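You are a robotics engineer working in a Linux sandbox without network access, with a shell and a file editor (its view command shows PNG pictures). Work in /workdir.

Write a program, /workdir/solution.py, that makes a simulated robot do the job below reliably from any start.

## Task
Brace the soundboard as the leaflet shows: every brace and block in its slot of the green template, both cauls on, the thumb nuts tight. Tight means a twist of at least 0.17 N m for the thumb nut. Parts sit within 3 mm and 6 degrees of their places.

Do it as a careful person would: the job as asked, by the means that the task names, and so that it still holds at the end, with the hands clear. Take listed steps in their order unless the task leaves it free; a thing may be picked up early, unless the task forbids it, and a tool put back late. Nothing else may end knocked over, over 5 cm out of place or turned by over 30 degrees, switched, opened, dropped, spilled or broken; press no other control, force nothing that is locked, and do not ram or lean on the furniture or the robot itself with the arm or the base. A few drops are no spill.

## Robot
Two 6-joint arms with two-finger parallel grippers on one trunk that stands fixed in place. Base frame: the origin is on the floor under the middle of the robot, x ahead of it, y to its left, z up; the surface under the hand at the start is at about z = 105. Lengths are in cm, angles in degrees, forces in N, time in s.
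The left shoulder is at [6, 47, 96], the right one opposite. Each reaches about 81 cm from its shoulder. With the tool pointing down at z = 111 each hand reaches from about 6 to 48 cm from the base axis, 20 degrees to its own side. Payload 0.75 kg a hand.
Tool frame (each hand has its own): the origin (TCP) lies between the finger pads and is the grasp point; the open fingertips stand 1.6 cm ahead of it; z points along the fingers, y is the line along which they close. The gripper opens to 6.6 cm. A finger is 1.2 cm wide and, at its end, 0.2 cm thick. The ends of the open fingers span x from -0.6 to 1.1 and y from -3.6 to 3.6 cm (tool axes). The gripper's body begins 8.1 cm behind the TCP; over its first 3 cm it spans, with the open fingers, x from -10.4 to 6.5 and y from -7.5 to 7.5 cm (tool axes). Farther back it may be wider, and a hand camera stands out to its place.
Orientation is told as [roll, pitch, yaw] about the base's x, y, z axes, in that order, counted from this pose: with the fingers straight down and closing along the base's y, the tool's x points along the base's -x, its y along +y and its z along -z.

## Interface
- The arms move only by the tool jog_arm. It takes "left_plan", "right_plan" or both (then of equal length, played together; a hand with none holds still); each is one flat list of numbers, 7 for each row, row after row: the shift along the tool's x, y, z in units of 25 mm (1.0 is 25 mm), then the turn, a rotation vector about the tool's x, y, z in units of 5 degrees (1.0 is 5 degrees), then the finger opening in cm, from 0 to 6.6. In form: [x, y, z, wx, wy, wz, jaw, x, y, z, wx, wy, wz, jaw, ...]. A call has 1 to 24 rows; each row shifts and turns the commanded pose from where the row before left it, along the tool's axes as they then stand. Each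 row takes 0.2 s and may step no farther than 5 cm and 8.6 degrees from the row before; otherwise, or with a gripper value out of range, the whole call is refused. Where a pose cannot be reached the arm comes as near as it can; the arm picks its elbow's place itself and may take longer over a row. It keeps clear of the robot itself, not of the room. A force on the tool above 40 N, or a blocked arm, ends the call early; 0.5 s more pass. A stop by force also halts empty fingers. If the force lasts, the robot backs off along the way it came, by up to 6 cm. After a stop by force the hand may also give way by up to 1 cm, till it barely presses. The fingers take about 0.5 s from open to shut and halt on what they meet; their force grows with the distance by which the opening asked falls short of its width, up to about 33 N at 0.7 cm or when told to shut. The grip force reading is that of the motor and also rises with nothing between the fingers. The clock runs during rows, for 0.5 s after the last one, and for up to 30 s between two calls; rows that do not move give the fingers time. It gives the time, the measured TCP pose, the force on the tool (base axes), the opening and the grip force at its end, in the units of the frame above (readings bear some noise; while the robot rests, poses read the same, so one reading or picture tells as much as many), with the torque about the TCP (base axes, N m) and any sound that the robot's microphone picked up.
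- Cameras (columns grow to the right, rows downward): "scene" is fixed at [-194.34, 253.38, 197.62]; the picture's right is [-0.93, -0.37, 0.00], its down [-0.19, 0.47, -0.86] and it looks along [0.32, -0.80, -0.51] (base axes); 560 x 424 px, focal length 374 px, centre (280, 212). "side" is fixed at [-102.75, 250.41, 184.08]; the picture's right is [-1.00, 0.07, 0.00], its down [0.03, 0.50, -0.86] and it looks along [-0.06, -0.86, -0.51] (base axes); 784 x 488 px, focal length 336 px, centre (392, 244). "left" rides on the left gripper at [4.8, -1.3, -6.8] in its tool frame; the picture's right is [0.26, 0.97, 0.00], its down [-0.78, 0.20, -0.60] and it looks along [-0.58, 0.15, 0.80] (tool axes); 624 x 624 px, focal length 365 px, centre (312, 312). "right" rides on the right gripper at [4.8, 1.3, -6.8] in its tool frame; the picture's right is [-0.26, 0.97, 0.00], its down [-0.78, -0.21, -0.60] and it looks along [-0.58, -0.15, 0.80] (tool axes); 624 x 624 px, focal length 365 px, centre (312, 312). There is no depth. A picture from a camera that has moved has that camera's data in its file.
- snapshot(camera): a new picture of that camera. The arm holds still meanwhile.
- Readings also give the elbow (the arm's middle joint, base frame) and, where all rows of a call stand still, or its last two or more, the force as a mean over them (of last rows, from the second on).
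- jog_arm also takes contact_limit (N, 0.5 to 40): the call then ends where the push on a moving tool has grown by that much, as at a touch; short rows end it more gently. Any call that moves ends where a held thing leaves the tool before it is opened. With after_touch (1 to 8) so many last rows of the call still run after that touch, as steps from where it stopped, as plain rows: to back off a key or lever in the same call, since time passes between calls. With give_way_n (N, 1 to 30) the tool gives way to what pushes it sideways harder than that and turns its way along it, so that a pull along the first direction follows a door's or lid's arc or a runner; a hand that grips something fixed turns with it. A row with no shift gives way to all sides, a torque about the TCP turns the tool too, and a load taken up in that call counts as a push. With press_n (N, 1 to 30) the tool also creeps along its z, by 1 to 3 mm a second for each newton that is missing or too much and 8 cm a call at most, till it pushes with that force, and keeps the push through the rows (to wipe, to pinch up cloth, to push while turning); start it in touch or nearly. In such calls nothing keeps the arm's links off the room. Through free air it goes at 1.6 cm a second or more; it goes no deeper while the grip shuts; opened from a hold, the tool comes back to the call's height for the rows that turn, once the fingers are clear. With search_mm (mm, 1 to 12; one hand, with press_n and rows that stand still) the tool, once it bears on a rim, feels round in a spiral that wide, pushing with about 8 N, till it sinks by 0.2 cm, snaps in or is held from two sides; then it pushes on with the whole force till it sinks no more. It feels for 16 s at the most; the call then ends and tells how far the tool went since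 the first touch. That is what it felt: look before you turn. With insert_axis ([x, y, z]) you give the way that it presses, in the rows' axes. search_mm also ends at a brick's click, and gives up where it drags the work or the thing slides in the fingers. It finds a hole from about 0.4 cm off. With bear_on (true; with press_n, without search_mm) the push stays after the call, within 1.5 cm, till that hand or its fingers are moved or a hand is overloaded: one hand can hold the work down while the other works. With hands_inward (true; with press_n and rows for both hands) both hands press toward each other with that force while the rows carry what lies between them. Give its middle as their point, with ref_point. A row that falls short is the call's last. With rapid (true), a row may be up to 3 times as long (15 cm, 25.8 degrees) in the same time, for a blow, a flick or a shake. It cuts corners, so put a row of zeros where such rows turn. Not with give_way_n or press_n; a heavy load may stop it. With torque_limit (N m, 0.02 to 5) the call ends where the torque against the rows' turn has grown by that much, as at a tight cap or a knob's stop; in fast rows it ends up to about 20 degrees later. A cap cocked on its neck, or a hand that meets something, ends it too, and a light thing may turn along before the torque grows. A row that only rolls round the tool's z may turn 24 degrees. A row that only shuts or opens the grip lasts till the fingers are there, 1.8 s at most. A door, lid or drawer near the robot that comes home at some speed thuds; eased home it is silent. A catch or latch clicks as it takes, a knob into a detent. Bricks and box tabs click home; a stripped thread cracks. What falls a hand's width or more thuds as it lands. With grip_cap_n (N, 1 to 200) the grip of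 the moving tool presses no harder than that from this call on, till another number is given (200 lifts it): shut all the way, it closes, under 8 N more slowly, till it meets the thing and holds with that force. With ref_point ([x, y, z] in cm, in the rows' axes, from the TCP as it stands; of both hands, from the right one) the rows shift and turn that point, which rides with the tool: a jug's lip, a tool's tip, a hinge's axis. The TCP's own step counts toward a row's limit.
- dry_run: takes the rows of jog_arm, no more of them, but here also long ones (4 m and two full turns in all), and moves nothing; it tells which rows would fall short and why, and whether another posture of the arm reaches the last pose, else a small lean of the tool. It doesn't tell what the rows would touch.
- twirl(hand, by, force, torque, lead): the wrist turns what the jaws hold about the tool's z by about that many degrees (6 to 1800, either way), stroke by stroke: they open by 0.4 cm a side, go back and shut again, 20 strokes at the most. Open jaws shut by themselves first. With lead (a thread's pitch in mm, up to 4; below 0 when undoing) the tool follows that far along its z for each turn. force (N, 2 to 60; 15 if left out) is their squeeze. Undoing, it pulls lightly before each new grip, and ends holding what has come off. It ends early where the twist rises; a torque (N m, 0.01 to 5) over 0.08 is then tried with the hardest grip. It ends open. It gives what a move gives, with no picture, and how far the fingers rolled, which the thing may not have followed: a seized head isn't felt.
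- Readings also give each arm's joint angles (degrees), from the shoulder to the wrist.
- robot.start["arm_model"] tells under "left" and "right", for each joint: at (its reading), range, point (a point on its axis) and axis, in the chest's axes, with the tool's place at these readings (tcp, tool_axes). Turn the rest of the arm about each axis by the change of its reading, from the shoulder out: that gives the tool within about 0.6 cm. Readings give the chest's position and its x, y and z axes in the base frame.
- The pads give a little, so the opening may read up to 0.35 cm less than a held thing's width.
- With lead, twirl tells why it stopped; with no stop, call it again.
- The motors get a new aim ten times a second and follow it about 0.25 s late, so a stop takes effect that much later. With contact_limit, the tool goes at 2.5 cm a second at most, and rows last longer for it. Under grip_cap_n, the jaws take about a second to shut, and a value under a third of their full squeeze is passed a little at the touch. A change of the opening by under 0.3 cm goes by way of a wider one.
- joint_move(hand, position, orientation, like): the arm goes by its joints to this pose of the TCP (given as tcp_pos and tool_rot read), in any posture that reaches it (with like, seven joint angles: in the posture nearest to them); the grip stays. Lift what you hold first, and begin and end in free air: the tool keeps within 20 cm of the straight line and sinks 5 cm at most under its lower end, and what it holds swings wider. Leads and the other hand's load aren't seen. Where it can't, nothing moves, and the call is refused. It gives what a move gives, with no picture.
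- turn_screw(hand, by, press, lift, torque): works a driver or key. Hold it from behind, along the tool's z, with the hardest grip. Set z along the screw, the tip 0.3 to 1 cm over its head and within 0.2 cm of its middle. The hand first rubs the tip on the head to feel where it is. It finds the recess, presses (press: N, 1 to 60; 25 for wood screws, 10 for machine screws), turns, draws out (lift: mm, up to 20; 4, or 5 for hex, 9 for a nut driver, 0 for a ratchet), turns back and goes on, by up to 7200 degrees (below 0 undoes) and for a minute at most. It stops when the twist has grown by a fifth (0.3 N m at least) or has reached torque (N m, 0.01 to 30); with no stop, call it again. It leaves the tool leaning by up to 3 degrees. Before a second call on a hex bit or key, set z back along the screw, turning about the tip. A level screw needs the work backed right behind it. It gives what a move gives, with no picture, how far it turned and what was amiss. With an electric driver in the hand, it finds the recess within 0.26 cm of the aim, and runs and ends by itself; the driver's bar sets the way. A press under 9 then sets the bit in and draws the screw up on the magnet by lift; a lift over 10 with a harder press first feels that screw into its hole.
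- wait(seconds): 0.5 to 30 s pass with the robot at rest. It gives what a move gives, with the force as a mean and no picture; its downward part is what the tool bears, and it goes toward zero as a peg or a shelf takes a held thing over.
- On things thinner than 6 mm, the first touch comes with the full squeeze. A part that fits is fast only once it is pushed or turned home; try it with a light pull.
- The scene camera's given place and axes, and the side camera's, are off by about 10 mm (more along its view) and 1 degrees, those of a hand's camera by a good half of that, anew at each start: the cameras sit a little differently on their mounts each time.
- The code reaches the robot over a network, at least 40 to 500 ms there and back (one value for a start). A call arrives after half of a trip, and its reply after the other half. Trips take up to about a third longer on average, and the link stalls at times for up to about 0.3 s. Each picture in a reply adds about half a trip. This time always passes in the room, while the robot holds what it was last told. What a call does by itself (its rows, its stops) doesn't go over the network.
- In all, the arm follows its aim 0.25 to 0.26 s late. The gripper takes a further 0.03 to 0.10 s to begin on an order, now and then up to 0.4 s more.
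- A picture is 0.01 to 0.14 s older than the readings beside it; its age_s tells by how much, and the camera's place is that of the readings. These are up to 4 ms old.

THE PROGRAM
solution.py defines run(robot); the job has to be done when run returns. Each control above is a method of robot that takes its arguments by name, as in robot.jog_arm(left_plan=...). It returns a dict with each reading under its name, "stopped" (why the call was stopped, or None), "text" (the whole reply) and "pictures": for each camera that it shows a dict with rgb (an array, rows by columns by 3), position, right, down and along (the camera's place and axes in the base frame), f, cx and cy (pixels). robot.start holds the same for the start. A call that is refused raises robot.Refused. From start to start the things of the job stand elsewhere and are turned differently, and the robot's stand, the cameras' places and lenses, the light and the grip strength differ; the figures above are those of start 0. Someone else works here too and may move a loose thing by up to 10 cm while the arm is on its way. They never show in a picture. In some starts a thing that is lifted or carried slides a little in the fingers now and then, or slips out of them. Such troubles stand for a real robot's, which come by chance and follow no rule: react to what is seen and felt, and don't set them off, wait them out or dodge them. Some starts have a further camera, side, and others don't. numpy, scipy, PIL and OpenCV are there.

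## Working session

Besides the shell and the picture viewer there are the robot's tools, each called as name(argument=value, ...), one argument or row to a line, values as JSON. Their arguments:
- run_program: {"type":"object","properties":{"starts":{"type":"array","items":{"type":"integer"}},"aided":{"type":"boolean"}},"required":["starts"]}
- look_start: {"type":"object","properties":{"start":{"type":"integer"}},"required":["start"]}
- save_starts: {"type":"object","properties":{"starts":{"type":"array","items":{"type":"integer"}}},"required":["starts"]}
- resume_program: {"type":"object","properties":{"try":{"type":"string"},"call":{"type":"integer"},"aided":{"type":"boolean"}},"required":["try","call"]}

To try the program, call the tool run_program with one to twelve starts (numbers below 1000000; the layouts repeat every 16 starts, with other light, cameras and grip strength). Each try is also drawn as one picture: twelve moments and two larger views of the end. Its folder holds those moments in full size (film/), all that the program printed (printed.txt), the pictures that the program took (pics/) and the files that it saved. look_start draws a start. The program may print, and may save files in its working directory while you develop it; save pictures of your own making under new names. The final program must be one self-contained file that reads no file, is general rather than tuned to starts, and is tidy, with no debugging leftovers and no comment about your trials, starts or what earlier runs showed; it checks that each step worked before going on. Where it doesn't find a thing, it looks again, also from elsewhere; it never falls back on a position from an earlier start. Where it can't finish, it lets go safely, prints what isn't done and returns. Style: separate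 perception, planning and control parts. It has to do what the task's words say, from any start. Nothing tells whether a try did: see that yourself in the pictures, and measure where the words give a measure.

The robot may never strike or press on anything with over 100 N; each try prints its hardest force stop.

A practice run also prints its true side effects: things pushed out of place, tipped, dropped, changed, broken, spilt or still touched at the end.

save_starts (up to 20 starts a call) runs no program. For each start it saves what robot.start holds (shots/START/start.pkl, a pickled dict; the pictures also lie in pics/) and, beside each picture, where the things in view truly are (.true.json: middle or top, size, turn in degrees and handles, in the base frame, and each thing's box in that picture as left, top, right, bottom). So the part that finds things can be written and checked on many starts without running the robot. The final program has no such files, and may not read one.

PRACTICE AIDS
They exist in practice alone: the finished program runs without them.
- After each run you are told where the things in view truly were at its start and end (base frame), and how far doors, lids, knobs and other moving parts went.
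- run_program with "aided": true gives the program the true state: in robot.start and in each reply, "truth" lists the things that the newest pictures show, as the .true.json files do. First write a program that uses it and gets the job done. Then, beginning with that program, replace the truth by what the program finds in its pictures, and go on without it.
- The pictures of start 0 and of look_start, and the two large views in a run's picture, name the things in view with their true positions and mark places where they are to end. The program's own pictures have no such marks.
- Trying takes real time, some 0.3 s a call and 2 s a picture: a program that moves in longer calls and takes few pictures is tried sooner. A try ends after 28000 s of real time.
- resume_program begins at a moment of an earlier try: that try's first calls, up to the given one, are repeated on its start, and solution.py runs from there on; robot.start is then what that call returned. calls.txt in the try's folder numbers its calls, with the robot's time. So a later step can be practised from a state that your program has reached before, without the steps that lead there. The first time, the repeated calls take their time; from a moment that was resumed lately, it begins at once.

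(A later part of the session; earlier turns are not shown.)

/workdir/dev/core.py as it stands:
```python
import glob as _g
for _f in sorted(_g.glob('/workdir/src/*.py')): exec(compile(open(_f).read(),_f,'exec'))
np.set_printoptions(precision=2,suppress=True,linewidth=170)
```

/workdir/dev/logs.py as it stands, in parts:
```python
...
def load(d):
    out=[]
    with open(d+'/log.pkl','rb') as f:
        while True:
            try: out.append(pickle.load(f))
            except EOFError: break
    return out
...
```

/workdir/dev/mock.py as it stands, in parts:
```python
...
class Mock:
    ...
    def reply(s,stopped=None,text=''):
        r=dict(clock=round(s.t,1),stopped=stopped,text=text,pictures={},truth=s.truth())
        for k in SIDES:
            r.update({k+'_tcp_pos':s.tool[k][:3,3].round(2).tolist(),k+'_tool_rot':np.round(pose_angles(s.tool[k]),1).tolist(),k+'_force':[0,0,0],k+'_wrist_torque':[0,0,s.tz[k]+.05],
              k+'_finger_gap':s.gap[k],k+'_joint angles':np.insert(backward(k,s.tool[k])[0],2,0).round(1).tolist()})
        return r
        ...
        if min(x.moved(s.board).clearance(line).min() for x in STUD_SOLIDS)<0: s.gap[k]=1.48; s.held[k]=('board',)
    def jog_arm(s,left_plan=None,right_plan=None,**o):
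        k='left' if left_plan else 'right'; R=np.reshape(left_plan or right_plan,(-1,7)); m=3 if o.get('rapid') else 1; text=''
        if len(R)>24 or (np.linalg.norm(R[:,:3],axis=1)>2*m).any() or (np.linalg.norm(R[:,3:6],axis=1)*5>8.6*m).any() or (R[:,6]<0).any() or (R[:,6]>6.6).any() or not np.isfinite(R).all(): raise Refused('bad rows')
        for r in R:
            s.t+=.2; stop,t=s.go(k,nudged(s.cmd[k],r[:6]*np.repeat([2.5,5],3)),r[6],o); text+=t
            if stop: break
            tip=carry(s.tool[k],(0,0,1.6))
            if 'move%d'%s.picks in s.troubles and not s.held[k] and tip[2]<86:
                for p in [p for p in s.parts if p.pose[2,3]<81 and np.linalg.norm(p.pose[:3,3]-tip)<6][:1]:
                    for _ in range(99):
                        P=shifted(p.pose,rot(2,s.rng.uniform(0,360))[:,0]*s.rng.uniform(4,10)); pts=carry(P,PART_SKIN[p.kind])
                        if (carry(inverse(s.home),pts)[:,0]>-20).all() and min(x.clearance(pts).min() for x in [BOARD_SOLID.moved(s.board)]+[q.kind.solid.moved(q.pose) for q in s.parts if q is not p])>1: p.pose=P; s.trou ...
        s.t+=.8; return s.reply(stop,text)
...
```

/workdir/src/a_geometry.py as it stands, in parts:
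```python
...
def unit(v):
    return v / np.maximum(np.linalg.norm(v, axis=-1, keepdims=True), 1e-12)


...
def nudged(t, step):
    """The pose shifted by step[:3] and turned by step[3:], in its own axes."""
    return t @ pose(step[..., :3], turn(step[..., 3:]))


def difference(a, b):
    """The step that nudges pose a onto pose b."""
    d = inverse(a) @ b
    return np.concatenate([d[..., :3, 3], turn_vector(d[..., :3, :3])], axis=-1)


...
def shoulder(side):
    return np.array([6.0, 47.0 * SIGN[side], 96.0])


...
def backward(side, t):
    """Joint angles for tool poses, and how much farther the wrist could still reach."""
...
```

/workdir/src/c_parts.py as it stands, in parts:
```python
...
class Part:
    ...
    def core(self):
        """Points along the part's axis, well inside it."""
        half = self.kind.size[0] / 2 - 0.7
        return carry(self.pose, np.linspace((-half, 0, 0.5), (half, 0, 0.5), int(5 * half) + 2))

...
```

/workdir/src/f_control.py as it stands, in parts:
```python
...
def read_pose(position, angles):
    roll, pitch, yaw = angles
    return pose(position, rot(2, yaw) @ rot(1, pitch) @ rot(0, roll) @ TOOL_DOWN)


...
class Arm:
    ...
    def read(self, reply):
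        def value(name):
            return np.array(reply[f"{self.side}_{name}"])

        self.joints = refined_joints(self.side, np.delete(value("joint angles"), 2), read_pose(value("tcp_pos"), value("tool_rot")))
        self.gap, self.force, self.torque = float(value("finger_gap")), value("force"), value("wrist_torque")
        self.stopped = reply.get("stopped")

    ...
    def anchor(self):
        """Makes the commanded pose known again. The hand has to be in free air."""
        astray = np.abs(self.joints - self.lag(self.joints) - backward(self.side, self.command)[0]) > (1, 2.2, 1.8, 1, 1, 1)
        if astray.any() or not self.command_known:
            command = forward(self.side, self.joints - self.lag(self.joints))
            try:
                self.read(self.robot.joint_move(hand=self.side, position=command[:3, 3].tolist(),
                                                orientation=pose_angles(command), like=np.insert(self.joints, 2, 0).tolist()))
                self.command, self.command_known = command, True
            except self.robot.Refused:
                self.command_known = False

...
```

```bash
cd /workdir; ls -la --time-style=full-iso runs/ | tail -10; for d in runs/039_*; do echo $d; ls -la --time-style=full-iso $d | awk '{print $7,$9}' | grep -E "notes|printed|survey|log" | cut -c1-8,19-; tail -2 $d/notes.txt 2>/dev/null| cut -c1-200; done; df -h /workdir | tail -1; free -m
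```

```text
drwxr-xr-x   4 agent agent 4096 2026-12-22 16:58:20.269471574 +0000 038_start88
drwxr-xr-x   4 agent agent 4096 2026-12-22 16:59:34.041474686 +0000 038_start92
drwxr-xr-x   4 agent agent 4096 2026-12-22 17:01:47.109480298 +0000 038_start93
drwxr-xr-x   4 agent agent 4096 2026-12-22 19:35:16.917868752 +0000 039_start105
drwxr-xr-x   4 agent agent 4096 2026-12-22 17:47:11.081595191 +0000 039_start106
drwxr-xr-x   4 agent agent 4096 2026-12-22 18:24:46.442933965 +0000 039_start110
drwxr-xr-x   4 agent agent 4096 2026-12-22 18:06:15.389643456 +0000 039_start111
drwxr-xr-x   4 agent agent 4096 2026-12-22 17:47:28.073595907 +0000 039_start96
drwxr-xr-x   4 agent agent 4096 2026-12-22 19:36:07.021870866 +0000 039_start97
drwxr-xr-x   4 agent agent 4096 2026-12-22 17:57:03.341620171 +0000 039_start98
runs/039_start105
19:32:14 log.pkl
19:32:12 notes.txt
19:32:14 printed.txt
17:34:58 survey.pkl
  board -0.19 0.72 0.58 0.50 -0.00 0.00 rough
  pic 1972
runs/039_start106
17:48:10 log.pkl
17:48:06 notes.txt
17:44:29 printed.txt
17:34:58 survey.pkl
   relaxed -0.03 -0.01 0.01
   opened -0.04 -0.05 0.02
runs/039_start110
17:48:18 log.pkl
18:24:46 notes.txt
17:33:42 printed.txt
17:34:55 survey.pkl
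DUMP p9 call 398 clock 655.2
 berth 10 None
runs/039_start111
17:48:07 log.pkl
18:24:40 notes.txt
17:33:10 printed.txt
17:34:25 survey.pkl
DUMP p10 call 402 clock 674.2
 berth 11 None
runs/039_start96
17:47:33 log.pkl
18:09:30 notes.txt
17:33:05 printed.txt
17:34:21 survey.pkl
  pic 373
 carry neck block 55.49 -46.89 83.00 r(u0 l0) t 661.7
runs/039_start97
19:33:12 log.pkl
19:33:04 notes.txt
19:33:12 printed.txt
17:34:28 survey.pkl
  pic 1784
  board -4.13 -0.08 0.27 -0.50 5.65 -3.76 rough
runs/039_start98
17:48:07 log.pkl
18:21:45 notes.txt
17:45:07 printed.txt
17:34:30 survey.pkl
DUMP p7 call 351 clock 705.2
 berth 8 None
/dev/vda        252G  7.0G   75G   9% /
               total        used        free      shared  buff/cache   available
Mem:            3984         333        3657          13         224        3651
Swap:              0           0           0
```

```bash
cd /workdir && for s in 97 105; do echo == $s; grep -E "SETBACK|DUMP|slide|berth [0-9]+ \[|screw|SURPRISE" runs/039_start$s/notes.txt | cut -c1-110 | awk '/DUMP p/{printf "%s@%s ",$2,$6; next}{print}' | head -90; done
```

```text
== 97
DUMP survey call 42 clock 65.0
 slide -5.60 0.02 0.00 left -13.80 -2.00 82.00 (u0 l25) yaw -0.2 t 93.7
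DUMP drawn call 77 clock 124.0
p0@161.7 SETBACK Lost("the upper cross brace isn't where it was") 169.1 
DUMP s1 call 102 clock 169.1
  SURPRISE
p1@400.7 p2@446.8 p3@484.8 p4@562.5 p5@610.9 p6@821.1 p7@864.6 p8@917.3  berth 9 [59.85 42.6   0.  ]
 slide 1.77 4.50 0.00 right 0.00 -14.20 83.92 (u-6 l40) yaw -0.6 t 969.3
 slide 0.55 10.73 0.00 left 0.00 -14.20 83.92 (u-8 l55) yaw -2.3 t 1004.1
 slide 0.63 10.22 0.00 left 0.00 -14.20 83.92 (u-6 l45) yaw -4.3 t 1030.6
  SURPRISE
 slide 2.63 10.17 0.00 left -0.00 -14.20 83.92 (u-1 l50) yaw -6.5 t 1104.2
 slide 0.70 8.84 0.00 left -0.00 -14.20 83.92 (u0 l45) yaw -8.3 t 1134.9
 slide -0.10 10.53 0.00 left -0.00 -14.20 83.92 (u2 l35) yaw -10.7 t 1167.3
 slide -1.11 10.75 0.00 left -0.00 -14.20 83.92 (u3 l25) yaw -14.3 t 1201.5
 slide -2.21 0.22 0.00 left -0.00 -14.20 83.92 (u-2 l10) yaw -17.1 t 1234.6
p9@1357.2 p10@1425.9 p11@1502.6 p12@1578.1 p13@1628.5 SETBACK Setback('stopped in row 9 (left hand): the held thing left the tool; the commanded pose is now the mea
DUMP s2 call 877 clock 1674.7
p14@1781.9  screw 15 left 280 lean 0 t 1863.5
DUMP n0 call 1038 clock 1980.5
 screw 17 left 280 lean 0 t 2050.9
DUMP n1 call 1122 clock 2161.4
 screw 16 left 80 lean 45 t 2300.6
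DUMP n2 call 1309 clock 2559.0
 screw 18 left 70 lean 35 t 2623.2
DUMP n3 call 1485 clock 2901.5
 screw 15 left 280 lean 0 t 2901.5
DUMP n4 call 1502 clock 2923.2
 screw 17 left 280 lean 0 t 2923.2
DUMP n5 call 1518 clock 2947.7
 slide 2.22 -8.67 0.00 left 0.00 -14.20 83.92 (u4 l15) yaw -20.0 t 2947.7
  SURPRISE
 slide 2.49 -9.29 0.00 left -0.00 -14.20 83.92 (u4 l20) yaw -13.5 t 2977.6
  SURPRISE
 slide 2.16 -7.87 0.00 left -0.00 -14.20 83.92 (u4 l25) yaw -9.4 t 3008.0
  SURPRISE
 slide 1.71 -10.39 0.00 left -0.00 -2.00 83.92 (u-4 l20) yaw -6.0 t 3037.1
  SURPRISE
 slide 1.35 -8.38 0.00 left -0.00 -2.00 83.92 (u-2 l30) yaw -2.4 t 3068.4
 slide 0.63 -6.88 0.00 left -0.00 -2.00 83.92 (u0 l35) yaw -0.9 t 3100.3
 slide -0.78 -5.71 0.00 left -0.00 -2.00 83.92 (u0 l40) yaw -0.1 t 3129.4
 slide -1.04 -8.00 0.00 left -0.00 -2.00 83.92 (u0 l50) yaw 0.4 t 3159.5
  SURPRISE
 slide -1.83 -6.00 0.00 left -0.00 -2.00 83.92 (u0 l50) yaw 1.2 t 3188.6
 slide -1.16 -6.00 0.00 left -0.00 -2.00 83.92 (u0 l50) yaw 1.5 t 3215.1
  SURPRISE
 slide -1.51 -3.00 0.00 left -0.00 -2.00 83.92 (u0 l50) yaw 2.3 t 3245.7
SETBACK Setback("the board isn't to be seen") 3284.8 
DUMP s3 call 1753 clock 3284.8
SETBACK Setback("the board isn't to be seen") 3296.6 
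DUMP s4 call 1762 clock 3296.6
SETBACK Setback("the board isn't to be seen") 3306.2 
DUMP s5 call 1770 clock 3306.2
SETBACK Setback("the board isn't to be seen") 3317.0 
DUMP s6 call 1778 clock 3317.0
== 105
DUMP survey call 41 clock 61.7
 slide -5.56 0.01 0.00 left -13.80 -2.00 82.00 (u0 l10) yaw -0.1 t 61.7
DUMP drawn call 59 clock 88.6
p0@123.8 p1@260.7 SETBACK Lost("the long tone bar isn't where it was") 269.4 
DUMP s1 call 149 clock 269.4
p2@365.4 p3@403.6 p4@453.3 p5@490.8 p6@529.8 p7@586.9 p8@630.3 p9@775.6 p10@835.2 p11@876.2 p12@952.7 p13@1014.5 p14@1058.0  screw 15 left 280 lean 0 t 1113.3
DUMP n0 call 609 clock 1231.2
 screw 17 right 280 lean 0 t 1265.7
DUMP n1 call 675 clock 1370.3
 screw 16 left 90 lean 40 t 1414.7
DUMP n2 call 814 clock 1651.9
 screw 18 right 100 lean 35 t 1699.6
DUMP n3 call 945 clock 1917.8
 screw 15 left 280 lean 0 t 1922.2
DUMP n4 call 963 clock 1944.1
 screw 17 right 280 lean 0 t 1949.0
DUMP n5 call 979 clock 1969.0
 slide 3.66 1.00 0.00 left -0.00 -2.00 83.92 (u2 l15) yaw -0.6 t 1973.5
 slide 3.07 0.95 0.00 left -0.00 -2.00 83.92 (u2 l15) yaw -0.7 t 1995.4
  SURPRISE
 slide 7.59 2.54 0.00 left -0.00 -2.00 83.92 (u2 l15) yaw -0.4 t 2039.2
  SURPRISE
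 slide 7.24 2.78 0.00 left -0.00 -2.00 83.92 (u0 l15) yaw -2.9 t 2068.8
  SURPRISE
 slide 6.80 0.78 0.00 left -0.00 -2.00 83.92 (u0 l15) yaw -4.9 t 2090.5
  SURPRISE
 slide 6.81 0.73 0.00 left -0.00 -2.00 83.92 (u0 l15) yaw -4.9 t 2115.3
  SURPRISE
 slide 6.77 0.62 0.00 left -0.00 -2.00 83.92 (u0 l15) yaw -5.0 t 2139.7
  SURPRISE
 slide 6.84 0.59 0.00 left -0.00 -2.00 83.92 (u0 l15) yaw -4.8 t 2168.7
  SURPRISE
 slide 6.82 0.54 0.00 left -0.00 -2.00 83.92 (u0 l15) yaw -4.7 t 2198.9
  SURPRISE
 slide 10.64 2.72 0.00 left -0.00 -2.00 83.92 (u0 l15) yaw -6.3 t 2242.8
  SURPRISE
 slide 8.98 0.11 0.00 right -0.00 -14.20 83.92 (u-4 l10) yaw -10.4 t 2276.7
SETBACK Setback("the board isn't to be seen") 2313.8 
DUMP s2 call 1228 clock 2313.8
SETBACK Setback("the board isn't to be seen") 2324.5 
DUMP s3 call 1236 clock 2324.5
 slide 5.16 -1.78 0.00 left -0.00 -2.00 83.92 (u0 l15) yaw -0.0 t 2335.8
 slide 5.21 -1.80 0.00 left -0.00 -2.00 83.92 (u0 l15) yaw -0.2 t 2351.2
 slide 5.22 -1.80 0.00 left 0.00 -2.00 83.92 (u0 l15) yaw -0.2 t 2366.1
 slide 5.22 -1.73 0.00 left -0.00 -2.00 83.92 (u0 l15) yaw -0.2 t 2380.7
 slide 5.25 -1.72 0.00 left -0.00 -2.00 83.92 (u0 l15) yaw -0.1 t 2398.8
 slide 5.25 -1.70 0.00 left -0.00 -2.00 83.92 (u0 l15) yaw -0.2 t 2413.9
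 slide 5.28 -1.67 0.00 left -0.00 -2.00 83.92 (u0 l15) yaw -0.1 t 2432.7
 slide 5.29 -1.69 0.00 left -0.00 -2.00 83.92 (u0 l15) yaw -0.1 t 2451.5
 slide 5.28 -1.69 0.00 left -0.00 -2.00 83.92 (u0 l15) yaw -0.2 t 2466.4
 slide 5.29 -1.70 0.00 left -0.00 -2.00 83.92 (u0 l15) yaw -0.2 t 2482.1
 slide 5.29 -1.67 0.00 left -0.00 -2.00 83.92 (u0 l15) yaw -0.1 t 2496.1
 slide 5.30 -1.66 0.00 left -0.00 -2.00 83.92 (u0 l15) yaw -0.2 t 2510.0
 slide 5.33 -1.64 0.00 left -0.00 -2.00 83.92 (u0 l15) yaw -0.2 t 2523.8
 slide 5.31 -1.63 0.00 left -0.00 -2.00 83.92 (u0 l15) yaw -0.1 t 2543.0
 slide 5.34 -1.60 0.00 left -0.00 -2.00 83.92 (u0 l15) yaw -0.1 t 2562.3
 slide 5.36 -1.56 0.00 left -0.00 -2.00 83.92 (u0 l15) yaw -0.2 t 2577.3
 slide 5.35 -1.60 0.00 left -0.00 -2.00 83.92 (u0 l15) yaw -0.1 t 2591.0
 slide 5.38 -1.57 0.00 left -0.00 -2.00 83.92 (u0 l15) yaw -0.2 t 2604.7
 slide 5.39 -1.52 0.00 left -0.00 -2.00 83.92 (u0 l15) yaw -0.2 t 2618.6
 slide 5.41 -1.52 0.00 left -0.00 -2.00 83.92 (u0 l15) yaw -0.2 t 2632.6
 slide 5.42 -1.51 0.00 left -0.00 -2.00 83.92 (u0 l15) yaw -0.1 t 2650.2
  SURPRISE
 slide 5.39 -1.51 0.00 left -0.00 -2.00 83.92 (u0 l15) yaw -0.1 t 2665.5
 slide 5.45 -1.46 0.00 left -0.00 -2.00 83.92 (u0 l15) yaw -0.1 t 2680.0
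 slide 5.47 -1.47 0.00 left -0.00 -2.00 83.92 (u0 l15) yaw -0.1 t 2693.7
 slide 5.46 -1.49 0.00 left -0.00 -2.00 83.92 (u0 l15) yaw -0.1 t 2707.2
 slide 5.44 -1.50 0.00 left -0.00 -2.00 83.92 (u0 l15) yaw -0.2 t 2721.3
 slide 5.46 -1.52 0.00 left -0.00 -2.00 83.92 (u0 l15) yaw -0.1 t 2739.3
 slide 5.47 -1.46 0.00 left 0.00 -2.00 83.92 (u0 l15) yaw -0.1 t 2754.8
 slide 5.49 -1.46 0.00 left -0.00 -2.00 83.92 (u0 l15) yaw -0.1 t 2768.7
 slide 5.47 -1.47 0.00 left -0.00 -2.00 83.92 (u0 l15) yaw -0.1 t 2786.6
 slide 5.51 -1.44 0.00 left -0.00 -2.00 83.92 (u0 l15) yaw -0.1 t 2801.5
 slide 5.53 -1.47 0.00 left -0.00 -2.00 83.92 (u0 l15) yaw -0.1 t 2817.2
 slide 5.53 -1.50 0.00 left -0.00 -2.00 83.92 (u0 l15) yaw -0.1 t 2831.0
 slide 5.57 -1.55 0.00 left -0.00 -2.00 83.92 (u0 l15) yaw -0.3 t 2844.6
 slide 5.52 -1.48 0.00 left -0.00 -2.00 83.92 (u0 l15) yaw -0.1 t 2859.5
 slide 5.55 -1.49 0.00 left -0.00 -2.00 83.92 (u0 l15) yaw -0.1 t 2873.6
 slide 5.56 -1.49 0.00 left -0.00 -2.00 83.92 (u0 l15) yaw -0.1 t 2887.3
 slide 5.56 -1.49 0.00 left -0.00 -2.00 83.92 (u0 l15) yaw -0.1 t 2903.0
 slide 5.61 -1.51 0.00 left -0.00 -2.00 83.92 (u0 l15) yaw -0.1 t 2916.9
 slide 5.59 -1.48 0.00 left -0.00 -2.00 83.92 (u0 l15) yaw -0.1 t 2930.9
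 slide 5.65 -1.51 0.00 left -0.00 -2.00 83.92 (u0 l15) yaw -0.1 t 2945.5
 slide 5.63 -1.52 0.00 left -0.00 -2.00 83.92 (u0 l15) yaw -0.0 t 2959.1
 slide 5.62 -1.52 0.00 left -0.00 -2.00 83.92 (u0 l15) yaw -0.1 t 2972.7
 slide 5.66 -1.51 0.00 left -0.00 -2.00 83.92 (u0 l15) yaw -0.1 t 2986.5
 slide 5.66 -1.53 0.00 left -0.00 -2.00 83.92 (u0 l15) yaw -0.0 t 3000.5
 slide 5.66 -1.49 0.00 left -0.00 -2.00 83.92 (u0 l15) yaw -0.1 t 3014.5
 slide 5.64 -1.46 0.00 left 0.00 -2.00 83.92 (u0 l15) yaw -0.0 t 3028.4
 slide 5.70 -1.47 0.00 left 0.00 -2.00 83.92 (u0 l15) yaw -0.1 t 3042.4
```

```bash
cd /workdir && dmesg 2>/dev/null | tail -5 | cut -c1-200; awk '/DUMP n5/{f=1} f' runs/039_start105/notes.txt | head -120 | cut -c1-120
```

```text
DUMP n5 call 979 clock 1969.0
 slide 3.66 1.00 0.00 left -0.00 -2.00 83.92 (u2 l15) yaw -0.6 t 1973.5
  board -0.00 -0.04 0.07 -0.02 -0.14 0.04 
  pic 982
   drag 3.66 1.00 0.00 0.00 0.0 2.12 [ 1.3 -2.8  5. ] []
   drag 3.66 1.01 0.01 1.57 0.0 2.12 [  2.2 -10.2  -2.4] []
   drag 3.64 0.99 0.01 3.10 0.0 2.12 [ -2.1 -11.   -3.8] []
   drag 3.59 0.99 -0.00 4.63 0.0 2.13 [-17.9   5.6   2.7] []
   drag 3.54 0.99 -0.01 5.80 2.5 2.18 [-22.9   7.1   4.7] []
   drag 2.61 0.91 -0.53 5.80 2.5 2.15 [-24.    7.7  -1.6] []
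STOP left stopped in row 3 (left hand): the arm was blocked; the commanded pose is now the measured one
  board -0.16 0.38 0.36 0.07 0.18 -0.05 rough
  pic 996
 slide 3.07 0.95 0.00 left -0.00 -2.00 83.92 (u2 l15) yaw -0.7 t 1995.4
  board -0.07 -0.05 0.07 -0.05 -0.08 0.01 
  pic 998
   drag 3.07 0.95 0.00 0.00 0.0 2.13 [ 4.2 -7.1  6.9] []
   drag 3.08 0.96 0.07 1.54 0.0 2.13 [  3.9 -12.3  -4. ] []
   drag 3.02 0.97 0.08 3.04 0.0 2.13 [-13.7   5.6   4.5] []
   drag 2.99 0.95 0.13 4.54 0.0 2.14 [-24.2  12.8   1.8] []
   drag 2.69 0.97 -0.02 5.80 2.5 2.15 [-24.    9.7   2.9] []
   drag 1.85 0.97 -0.52 5.80 2.5 2.16 [-22.6   6.7  -0.9] []
   drag 1.80 0.97 -0.50 5.80 5.0 2.15 [-20.3  -0.3   1.5] []
   drag 1.61 1.29 -0.81 5.80 7.5 2.16 [-12.1  14.5   1.7] []
   drag 2.08 0.79 -0.32 5.80 10.0 2.12 [ 13.3 -20.2  -6.5] []
   drag 1.53 1.76 -1.23 5.80 10.0 2.13 [-15.4  22.3  -4. ] []
   drag 2.43 0.66 -0.35 5.80 12.5 2.09 [ 14.6 -24.2   0.2] []
   drag 1.68 1.90 -1.50 5.80 12.5 2.15 [-14.7  21.7  -1.9] []
   drag 3.10 0.29 -0.01 5.80 12.5 2.12 [ 12.8 -23.8   0.7] []
   drag 2.06 2.16 -1.54 5.80 12.5 2.12 [-12.1  19.6  -8.1] []
   drag 3.43 0.57 -0.30 5.80 12.5 2.12 [ 15.  -25.5  -0.3] []
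   drag 2.50 2.00 -1.63 5.80 12.5 2.12 [-11.8  20.8  -9.3] []
   drag 3.94 0.15 -0.02 5.80 12.5 2.12 [ 13.  -24.2   1.9] []
   drag 2.79 1.90 -1.42 5.80 12.5 2.13 [-14.1  22.7  -3.4] []
   drag 4.10 0.38 -0.07 5.80 12.5 2.12 [ 13.4 -24.3  -0.9] []
   drag 3.12 2.14 -1.55 5.80 12.5 2.13 [-13.7  22.4  -6. ] []
  board 3.03 2.47 1.60 0.49 -0.38 0.05 rough
  SURPRISE
  pic 1026
 slide 7.59 2.54 0.00 left -0.00 -2.00 83.92 (u2 l15) yaw -0.4 t 2039.2
  board 0.03 0.06 0.04 0.20 -0.07 -0.15 
  pic 1028
   drag 7.59 2.54 0.00 0.00 0.0 2.13 [ 0.4 -2.1  4.1] []
   drag 7.56 1.52 -0.53 1.84 0.0 2.13 [  7.6 -19.9  -7.4] []
   drag 7.45 1.19 -0.85 3.43 0.0 2.13 [  4.4 -20.5  -5.5] []
   drag 6.80 0.46 -0.90 4.14 0.0 2.13 [  2.3 -20.6  -5.1] []
   drag 6.65 0.34 -0.56 5.19 0.0 2.13 [-20.1   6.2   4.4] []
   drag 6.61 0.35 -0.16 5.80 2.5 2.13 [-25.8   9.2   5. ] []
   drag 6.58 0.36 0.24 5.80 5.0 2.13 [-26.3   8.1   4.4] []
   drag 6.51 0.85 0.22 5.80 7.5 2.13 [-15.   23.3  -2.8] []
   drag 6.77 0.54 0.65 5.80 10.0 2.13 [-1.  -1.2 -3.6] []
   drag 6.53 2.11 -0.49 5.80 12.5 2.14 [-8.2 15.8 -6.8] []
   drag 7.76 -0.07 1.00 5.80 12.5 2.15 [  8.2 -21.8   0.2] []
   drag 6.48 2.87 -1.37 5.80 12.5 0.0 [-0.7  3.7 -1.3] []
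STOP left stopped in row 1 (left hand): the held thing left the tool; the commanded pose is now the measured one
  board -1.57 0.79 0.66 0.37 2.04 -1.42 rough
  SURPRISE
  pic 1047
 slide 7.24 2.78 0.00 left -0.00 -2.00 83.92 (u0 l15) yaw -2.9 t 2068.8
  board -0.01 0.01 -0.04 0.11 0.12 -0.16 
  pic 1049
   drag 7.24 2.78 0.00 0.00 0.0 2.12 [-2.7  3.6  3.2] []
   drag 7.35 1.64 -0.51 2.03 0.0 2.12 [  7.8 -18.8  -5.4] []
   drag 7.22 1.27 -0.87 3.65 0.0 2.12 [  3.7 -20.8  -5.3] []
   drag 6.96 0.90 -1.01 4.94 0.0 2.12 [  0.6 -20.   -4.9] []
   drag 6.89 0.82 -0.97 5.80 2.5 2.13 [-15.1  -5.6   4.9] []
   drag 6.85 0.85 -0.93 5.80 5.0 2.14 [-29.   10.4   6.4] []
STOP left stopped in row 3 (left hand): the arm was blocked; the commanded pose is now the measured one
  board -0.71 0.38 0.00 0.46 1.39 -1.19 rough
  SURPRISE
  pic 1063
 slide 6.80 0.78 0.00 left -0.00 -2.00 83.92 (u0 l15) yaw -4.9 t 2090.5
  board -0.03 0.05 0.03 0.12 0.12 -0.12 
  pic 1065
   drag 6.80 0.78 0.00 0.00 0.0 2.11 [ 1.6 -2.2  1.9] []
   drag 6.78 0.80 0.12 1.42 0.0 2.11 [-9.4  6.4  0.4] []
   drag 6.74 0.78 0.24 2.81 0.0 2.11 [-16.4   8.5   0.4] []
   drag 6.69 0.79 0.36 4.20 0.0 2.15 [-22.1  13.    1.1] []
   drag 6.66 0.81 0.47 5.62 0.0 2.16 [-26.9  14.1   3.6] []
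   drag 6.07 0.83 0.20 5.80 0.0 2.15 [-25.8   8.1   0. ] []
   drag 5.62 0.87 -0.00 5.80 0.0 2.19 [-26.1   9.7   0.5] []
   drag 5.32 0.91 -0.14 5.80 2.5 2.17 [-24.6   6.5   2.1] []
   drag 5.31 0.90 -0.10 5.80 5.0 2.17 [-24.6   3.5   1.9] []
STOP left stopped in row 1 (left hand): the arm was blocked; the commanded pose is now the measured one
  board -0.29 1.45 1.15 0.57 -0.02 0.09 rough
  SURPRISE
  pic 1082
 slide 6.81 0.73 0.00 left -0.00 -2.00 83.92 (u0 l15) yaw -4.9 t 2115.3
  board -0.00 0.07 0.01 0.11 0.12 -0.11 
  pic 1084
   drag 6.81 0.73 0.00 0.00 0.0 2.1 [ 0.7 -0.7  5.3] []
   drag 6.78 0.76 0.15 1.39 0.0 2.1 [-15.1  15.4   1.5] []
   drag 6.73 0.80 0.25 2.79 0.0 2.1 [-17.5  10.9   7.2] []
   drag 6.69 0.79 0.38 4.18 0.0 2.11 [-20.2   9.6   3.8] []
   drag 6.43 0.79 0.36 5.41 0.0 2.14 [-23.9   9.9   1.1] []
   drag 6.07 0.81 0.26 5.80 2.5 2.14 [-24.7   6.8   0.2] []
   drag 5.89 0.81 0.28 5.80 5.0 2.15 [-24.2   4.4   0.6] []
   drag 4.45 0.91 -0.58 5.80 5.0 2.15 [-21.3   7.   -0.6] []
STOP left stopped in row 3 (left hand): the arm was blocked; the commanded pose is now the measured one
  board -0.48 2.04 1.85 0.55 -0.05 0.20 rough
  SURPRISE
  pic 1100
 slide 6.77 0.62 0.00 left -0.00 -2.00 83.92 (u0 l15) yaw -5.0 t 2139.7
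  board 0.02 0.03 0.03 0.06 -0.01 -0.06 
  pic 1102
   drag 6.77 0.62 0.00 0.00 0.0 2.09 [-1.6  2.7  3.9] []
   drag 6.74 0.64 0.24 1.31 0.0 2.09 [-13.6  12.5  -0.2] []
   drag 6.71 0.65 0.48 2.63 0.0 2.09 [-16.3  10.9   4.2] []
   drag 6.69 0.65 0.71 3.95 0.0 2.1 [-20.4  10.9   6.8] []
   drag 6.37 0.67 0.75 5.06 0.0 2.18 [-26.3  14.6   1.7] []
   drag 5.59 0.72 0.47 5.80 0.0 2.16 [-24.9  11.3   1.6] []
   drag 4.70 0.81 0.03 5.80 0.0 2.16 [-26.   10.2   0.8] []
   drag 4.19 0.82 -0.17 5.80 0.0 2.16 [-25.5   8.2   1.1] []
   drag 3.77 0.88 -0.35 5.80 0.0 2.19 [-27.1   8.5   1.7] []
   drag 3.67 0.90 -0.35 5.80 2.5 2.19 [-26.2   6.8   1.5] []
STOP left stopped in row 3 (left hand): the arm was blocked; the commanded pose is now the measured one
  board None None
  pic 1120
  board None None
  board -0.45 2.28 2.66 0.61 -0.19 0.07 rough
```

```bash
cd /workdir && python dev/build.py tmp/built.py && cat > tmp/mem.py <<'E'
import resource,sys,runpy
sys.argv=['mock.py','0']
try: runpy.run_path('/workdir/dev/mock.py',run_name='__main__')
finally: print('peak MB',resource.getrusage(resource.RUSAGE_SELF).ru_maxrss/1024)
E
sed -n 1,12p dev/mock.py | cut -c1-200; tail -12 dev/mock.py | cut -c1-250; /usr/bin/time -v python -c "exec(open('tmp/built.py').read())" 2>&1 | grep -E "Maximum res|Elapsed"
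```

```text
undefined set()
unused {'__post_init__'}
2954 lines; longest 145
"""offline stand-in for the robot: python mock.py LAYOUT [trouble...]; runs solution.py in tmp/mockN"""
import sys,os,pickle,runpy,time,types
import numpy as np, cv2
sys.path.insert(0,'/workdir/dev')
exec(open('/workdir/dev/core.py').read())
LAY=pickle.load(open('/workdir/dev/layouts.pkl','rb'))
COL={'brace':(205,180,160),'block':(140,88,78),'caul':(100,66,56),'nut':(150,122,45)}
def faces(s):
    out=[]
    for p in s.planes:
        c=s.corners[np.abs(s.corners@p[:3]+p[3])<1e-3]
        if len(c)>=3: out.append((p[:3],c))
                if n@(e-c[0])>0: poly(c,np.array(col)*(.66+.34*n[2]+.06*n[0]))
            if p:
                k=p.kind; h=k.size[2]-.1*(k is not NUT); ring=cylinder(1,0,1).corners[::2]
                for x,r in {NUT:[(0,.32)],CAUL:[(13.8,.4),(-13.8,.4)]}.get(k,[]): poly(carry(p.pose,ring*r+(x,0,h)),(45,32,28))
                if k is LOWER_CROSS: poly(carry(p.pose,np.array([(k.notch+a,b,h) for a in(-.48,.48) for b in(-.45,.45)])),(140,120,105))
                if k is UPPER_CROSS: y=.45*np.sign(carry(inverse(p.pose),e)[1]); poly(carry(p.pose,np.array([(k.notch+a,y,b) for a in(-.48,.48) for b in(0,.8)])),(80,60,50))
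        im=np.clip(cv2.GaussianBlur(im.astype('f4'),(0,0),.8)+s.rng.normal(0,1,im.shape),0,255).astype('u1'); s.t+=.3; cv2.imwrite('last.png',im[:,:,::-1])
        return dict(text='',truth=s.truth(),pictures={camera:dict(rgb=im,position=e.tolist(),right=C[:3,0].tolist(),down=C[:3,1].tolist(),along=C[:3,2].tolist(),f=f,cx=312,cy=312)})
if __name__=='__main__':
    lay=int(sys.argv[1]); d='/workdir/tmp/mock%d'%lay; os.system('rm -rf %s; mkdir -p %s'%(d,d)); os.chdir(d); m=Mock(lay,sys.argv[2:]); t=time.time()
    try: runpy.run_path(os.environ.get('SOL','/workdir/solution.py'))['run'](m)
    finally: print('mock',lay,'%.0fs real'%(time.time()-t),'clock %.0f'%m.t,'unplaced',[p.kind.name for p in m.parts if p.slot is None],'nuts',[round(p.angle) for p in m.parts if p.kind is NUT],'board',(m.board-m.home)[:2,3].round(1),m.troubles)
```

```bash
cd /workdir && cat > dev/t_txt.py <<'E'
import pickle,sys,re,collections
def calls(d):
    f=open(d+'/log.pkl','rb'); out=[]
    while True:
        try: out.append(pickle.load(f))
        except Exception: return out
if __name__=='__main__':
    L=calls(sys.argv[1])
    for n in range(int(sys.argv[2]),int(sys.argv[3])):
        name,k,a=L[n]; print(n,name,a.get('left_tcp_pos'),a.get('left_force'),a.get('stopped'),'|',[l for l in a.get('text','').split('\n') if not re.match(r'(left|right|clock|chest)',l)])
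E
python dev/t_txt.py runs/039_start105 1005 1026 | cut -c1-330
python - <<'E'
import sys,re,collections,glob
sys.path.insert(0,'/workdir/dev')
from t_txt import calls
C=collections.Counter()
for d in glob.glob('/workdir/runs/03[6-9]_*'):
    for name,k,a in calls(d):
        if name in('jog_arm','joint_move'):
            for l in a.get('text','').split('\n'):
                if not re.match(r'(left_|right_|clock|chest)',l): C[name+': '+re.sub(r'-?[\d.]+','N',l)[:260]]+=1
for l,c in C.most_common(40): print(c,l)
E
```

```text
1005 jog_arm [44.13, 4.67, 85.85] [-22.6, 6.7, -0.9] None | ['stops so far: 1']
1006 jog_arm [44.18, 4.66, 85.85] [-20.3, -0.3, 1.5] None | ['stops so far: 1']
1007 jog_arm [44.37, 4.34, 85.84] [-12.1, 14.5, 1.7] None | ['stops so far: 1']
1008 jog_arm [43.9, 4.84, 85.89] [13.3, -20.2, -6.5] None | ['stops so far: 1']
1009 jog_arm [44.46, 3.88, 85.93] [-15.4, 22.3, -4.0] None | ['stops so far: 1']
1010 jog_arm [43.54, 4.96, 85.99] [14.6, -24.2, 0.2] None | ['stops so far: 1']
1011 jog_arm [44.31, 3.74, 86.02] [-14.7, 21.7, -1.9] None | ['stops so far: 1']
1012 jog_arm [42.87, 5.33, 86.09] [12.8, -23.8, 0.7] None | ['stops so far: 1']
1013 jog_arm [43.93, 3.49, 86.15] [-12.1, 19.6, -8.1] None | ['stops so far: 1']
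1014 jog_arm [42.54, 5.05, 86.25] [15.0, -25.5, -0.3] None | ['stops so far: 1']
1015 jog_arm [43.49, 3.65, 86.25] [-11.8, 20.8, -9.3] None | ['stops so far: 1']
1016 jog_arm [42.02, 5.47, 86.31] [13.0, -24.2, 1.9] None | ['stops so far: 1']
1017 jog_arm [43.19, 3.76, 86.28] [-14.1, 22.7, -3.4] None | ['stops so far: 1']
1018 jog_arm [41.86, 5.25, 86.36] [13.4, -24.3, -0.9] None | ['stops so far: 1']
1019 jog_arm [42.87, 3.51, 86.39] [-13.7, 22.4, -6.0] None | ['stops so far: 1']
1020 jog_arm [41.5, 5.08, 86.47] [12.0, -24.8, 1.0] None | ['stops so far: 1']
1021 jog_arm [40.09, 4.3, 86.47] [0.6, 19.5, -7.3] None | ['stops so far: 1']
1022 jog_arm [37.45, 2.29, 86.46] [0.6, 9.8, -1.3] None | ['stops so far: 1']
1023 jog_arm [31.3, -2.15, 92.13] [1.3, -1.5, -3.6] None | ['stops so far: 1']
1024 jog_arm [18.01, 10.3, 122.72] [0.3, 0.1, -5.3] None | ['stops so far: 1']
1025 joint_move [17.98, 10.41, 122.86] [-0.7, -0.9, -4.0] None | ['stops so far: 1']
7127 jog_arm: left joints allow a turn about the tool's z of: [N, N]
5699 jog_arm: right joints allow a turn about the tool's z of: [N, N]
1947 jog_arm: stops so far: N
517 jog_arm: stops so far: N, the hardest at N N
64 joint_move: stops so far: N, the hardest at N N
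60 jog_arm: stopped in row N (left hand): the force on the tool passed its limit at N N (the readings are from after the stop); the commanded pose is now the measured one
52 joint_move: stops so far: N
22 jog_arm: stopped in row N (left hand): the arm was blocked; the commanded pose is now the measured one
17 jog_arm: stopped in row N (right hand): the torque grew by the amount asked; the commanded pose is now the measured one
15 jog_arm: stopped in row N (left hand): the torque grew by the amount asked; the commanded pose is now the measured one
5 jog_arm: stopped in row N (left hand): the held thing left the tool; the commanded pose is now the measured one
3 jog_arm: stopped in row N (right hand): the held thing left the tool; the commanded pose is now the measured one
3 jog_arm: heard: thud
2 jog_arm: stopped in row N (left hand): the arm was blocked (hand on something outside); the commanded pose is now the measured one
1 jog_arm: stopped in row N (right hand): the arm was blocked; the commanded pose is now the measured one
```

```bash
cd /workdir/dev && cat > t_lead.py <<'E'
exec(open('/workdir/dev/core.py').read())
import sys,glob
from t_txt import calls
def scan(d,show=None):
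    L=calls(d); cmd={}; out=[]; prev={}
    for n,(name,k,a) in enumerate(L):
        if name=='joint_move': cmd[k['hand']]=read_pose(k['position'],k['orientation'])
        if name!='jog_arm': continue
        s='left' if 'left_plan' in k else 'right'; M=read_pose(a[s+'_tcp_pos'],a[s+'_tool_rot'])
        if s not in cmd: continue
        for r in np.reshape(k[s+'_plan'],(-1,7)): cmd[s]=nudged(cmd[s],r[:6]*np.repeat([2.5,5],3))
        e=cmd[s][:3,3]-M[:3,3]; o=unit((M[:3,3]-shoulder(s))*(1,1,0)); ac=np.cross(UP,o); F=np.array(a[s+'_force'])
        dq=backward(s,cmd[s])[0]-backward(s,M)[0]
        if np.linalg.norm(e)>5: out.append((n,s[0],'%.1f'%np.linalg.norm(e),'ang %.0f'%np.linalg.norm(difference(M,cmd[s])[3:]),'e',np.round([e@o,e@ac,e[2]],1),'dq',dq.round(1),'F',np.round([F@o,F@ac]),(a['stopped'] or '')[16:50]))
        if a['stopped']: cmd[s]=M
    return out
if __name__=='__main__':
    for o in scan(sys.argv[1]):
        if int(sys.argv[2])<=o[0]<int(sys.argv[3]): print(*o)
E
python t_lead.py ../runs/039_start105 980 1012; echo; python t_lead.py ../runs/039_start105 1026 1042; echo;  python t_lead.py ../runs/037_start70 900 2000 | tail -28
```

```text
987 l 5.2 ang 3 e [0.8 4.9 1.4] dq [-4.7 -0.7 -1.1 -1.2 -0.9 -2.7] F [-16. -10.] 
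988 l 6.6 ang 4 e [0.8 6.4 1.5] dq [-6.  -0.5 -1.4 -1.8 -1.  -2.4] F [-20. -13.] 
989 l 6.9 ang 5 e [0.8 6.7 1.7] dq [-6.2 -0.7 -1.5 -1.8 -0.8 -2.2] F [-22. -13.] 
990 l 8.2 ang 5 e [-0.1  8.2  1. ] dq [-7.5 -0.5 -0.6 -2.4 -0.2 -2.9] F [-1. -0.]  (left hand): the arm was blocked;
1003 l 5.1 ang 4 e [0.9 4.8 1.5] dq [-4.5 -0.8 -0.8 -1.5 -1.5 -2.2] F [-26. -10.] 
1004 l 6.3 ang 4 e [0.8 6.1 1.5] dq [-5.7 -0.7 -1.1 -1.6 -1.1 -2.3] F [-23. -12.] 
1005 l 7.0 ang 5 e [0.8 6.8 1.8] dq [-6.2 -0.9 -1.2 -2.  -1.2 -2.3] F [-20. -12.] 
1006 l 8.3 ang 5 e [-0.1  8.2  1.1] dq [-7.5 -0.5 -0.9 -2.2  0.1 -2.9] F [-13. -15.] 
1007 l 7.7 ang 4 e [1.  7.4 1.8] dq [-6.9 -0.5 -2.  -1.7 -1.2 -4.6] F [-19.   1.] 
1008 l 9.5 ang 4 e [-0.7  9.3  1.9] dq [-8.6 -1.5 -0.7 -2.3  1.7 -5.3] F [24. -4.] 
1009 l 7.3 ang 4 e [1.2 6.8 2.3] dq [-6.3 -0.9 -2.  -1.6 -1.4 -4.8] F [-27.   3.] 
1010 l 10.2 ang 5 e [-1.2 10.   1.4] dq [-9.3 -1.3 -0.  -2.8  1.7 -4.9] F [28. -5.] 
1011 l 7.1 ang 5 e [1.3 6.6 2.4] dq [-6.  -0.9 -2.3 -1.5 -1.3 -4.6] F [-26.   3.] 

1033 l 5.1 ang 4 e [0.  4.7 2. ] dq [-4.7 -2.1 -0.1 -1.   0.6 -0.3] F [ 18. -11.] 
1034 l 5.9 ang 5 e [0.5 5.9 0.9] dq [-5.7 -0.3 -0.9 -1.7 -0.5 -0.8] F [-17. -12.] 
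1035 l 7.0 ang 6 e [0.9 6.9 1.1] dq [-6.7  0.3 -2.1 -1.9 -0.4 -1.2] F [-23. -14.] 
1036 l 7.7 ang 6 e [0.8 7.6 1. ] dq [-7.4  0.3 -2.1 -2.3 -0.5 -1.4] F [-23. -15.] 
1037 l 7.3 ang 6 e [2.  6.8 1.9] dq [-6.4  0.1 -3.1 -2.3 -2.2 -2.2] F [-28.   3.] 
1038 l 8.4 ang 5 e [0.3 8.3 0.7] dq [-8.1  0.5 -1.9 -2.3  0.1 -2.8] F [ 0. -2.] 
1039 l 7.3 ang 6 e [2.  6.6 2.5] dq [-6.3 -0.4 -3.1 -1.8 -2.  -3.4] F [-18.   3.] 
1040 l 9.8 ang 6 e [-0.3  9.7  1. ] dq [-9.7 -0.3 -1.  -2.9  0.5 -3.2] F [22. -7.] 
1041 l 6.3 ang 5 e [1.4 5.9 1.6] dq [-5.6  0.2 -2.7 -1.7 -1.  -1.9] F [-3.  2.] 

1064 l 5.0 ang 3 e [0.  3.9 3.2] dq [-3.4 -2.9  0.1 -0.6  1.  -1.9] F [ 28. -10.] 
1065 l 6.0 ang 3 e [-0.1  5.2  3. ] dq [-4.5 -3.1  0.7 -0.8  0.4 -2.3] F [ 27. -11.] 
1066 l 7.0 ang 4 e [-0.2  6.4  2.9] dq [-5.6 -2.8  0.4 -1.   0.6 -2.3] F [ 24. -14.] 
1067 l 8.3 ang 5 e [-0.4  7.8  2.8] dq [-6.9 -2.9  0.7 -1.   0.3 -3. ] F [ 18. -15.] 
1068 l 8.6 ang 5 e [-0.2  8.1  3. ] dq [-7.  -2.9  0.6 -1.5 -0.2 -2.8] F [ 11. -15.] 
1069 l 8.6 ang 6 e [-0.7  8.4  2. ] dq [-7.3 -2.1  0.5 -1.4  1.1 -1.9] F [ 21. -16.] 
1070 l 7.9 ang 5 e [0.6 7.6 2. ] dq [-6.7 -0.9 -1.2 -1.8 -1.1 -2.8] F [-27. -10.] 
1071 l 8.9 ang 6 e [-0.8  8.7  1.8] dq [-7.8 -2.   0.7 -1.   1.  -2.1] F [-6.  2.]  (left hand): the arm was blocked;
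1084 l 5.2 ang 3 e [0.1 4.1 3.2] dq [-3.5 -3.3  0.7 -0.9  0.1 -2. ] F [ 27. -10.] 
1085 l 6.1 ang 3 e [-0.   5.3  3.1] dq [-4.6 -2.9  0.2 -0.7  0.6 -2.7] F [ 27. -11.] 
1086 l 7.2 ang 4 e [-0.1  6.5  3. ] dq [-5.7 -2.7 -0.  -1.1  0.6 -2.7] F [ 25. -14.] 
1087 l 8.4 ang 5 e [-0.2  7.9  2.9] dq [-6.8 -2.5 -0.2 -1.4  0.8 -3.1] F [ 23. -16.] 
1088 l 8.5 ang 5 e [0.1 7.9 3.1] dq [-6.8 -2.6 -0.2 -1.6  0.  -3. ] F [ 14. -14.] 
1089 l 8.5 ang 6 e [-0.6  8.2  2.2] dq [-7.1 -2.   0.1 -1.5  1.2 -2.3] F [ 19. -15.] 
1090 l 7.5 ang 5 e [0.8 7.2 2.1] dq [-6.2 -0.7 -1.6 -2.  -1.  -2.5] F [-25. -10.] 
1091 l 8.5 ang 6 e [-0.5  8.3  2. ] dq [-7.2 -1.8 -0.1 -1.6  1.3 -2.1] F [ 23. -15.] 
1092 l 6.7 ang 5 e [1.1 6.1 2.6] dq [-5.3 -0.8 -2.1 -1.7 -0.7 -2.4] F [-25.  -9.] 
1093 l 8.9 ang 6 e [-0.8  8.6  2. ] dq [-7.6 -2.1  0.5 -1.5  1.1 -2.2] F [-13.   2.]  (left hand): the arm was blocked;
```

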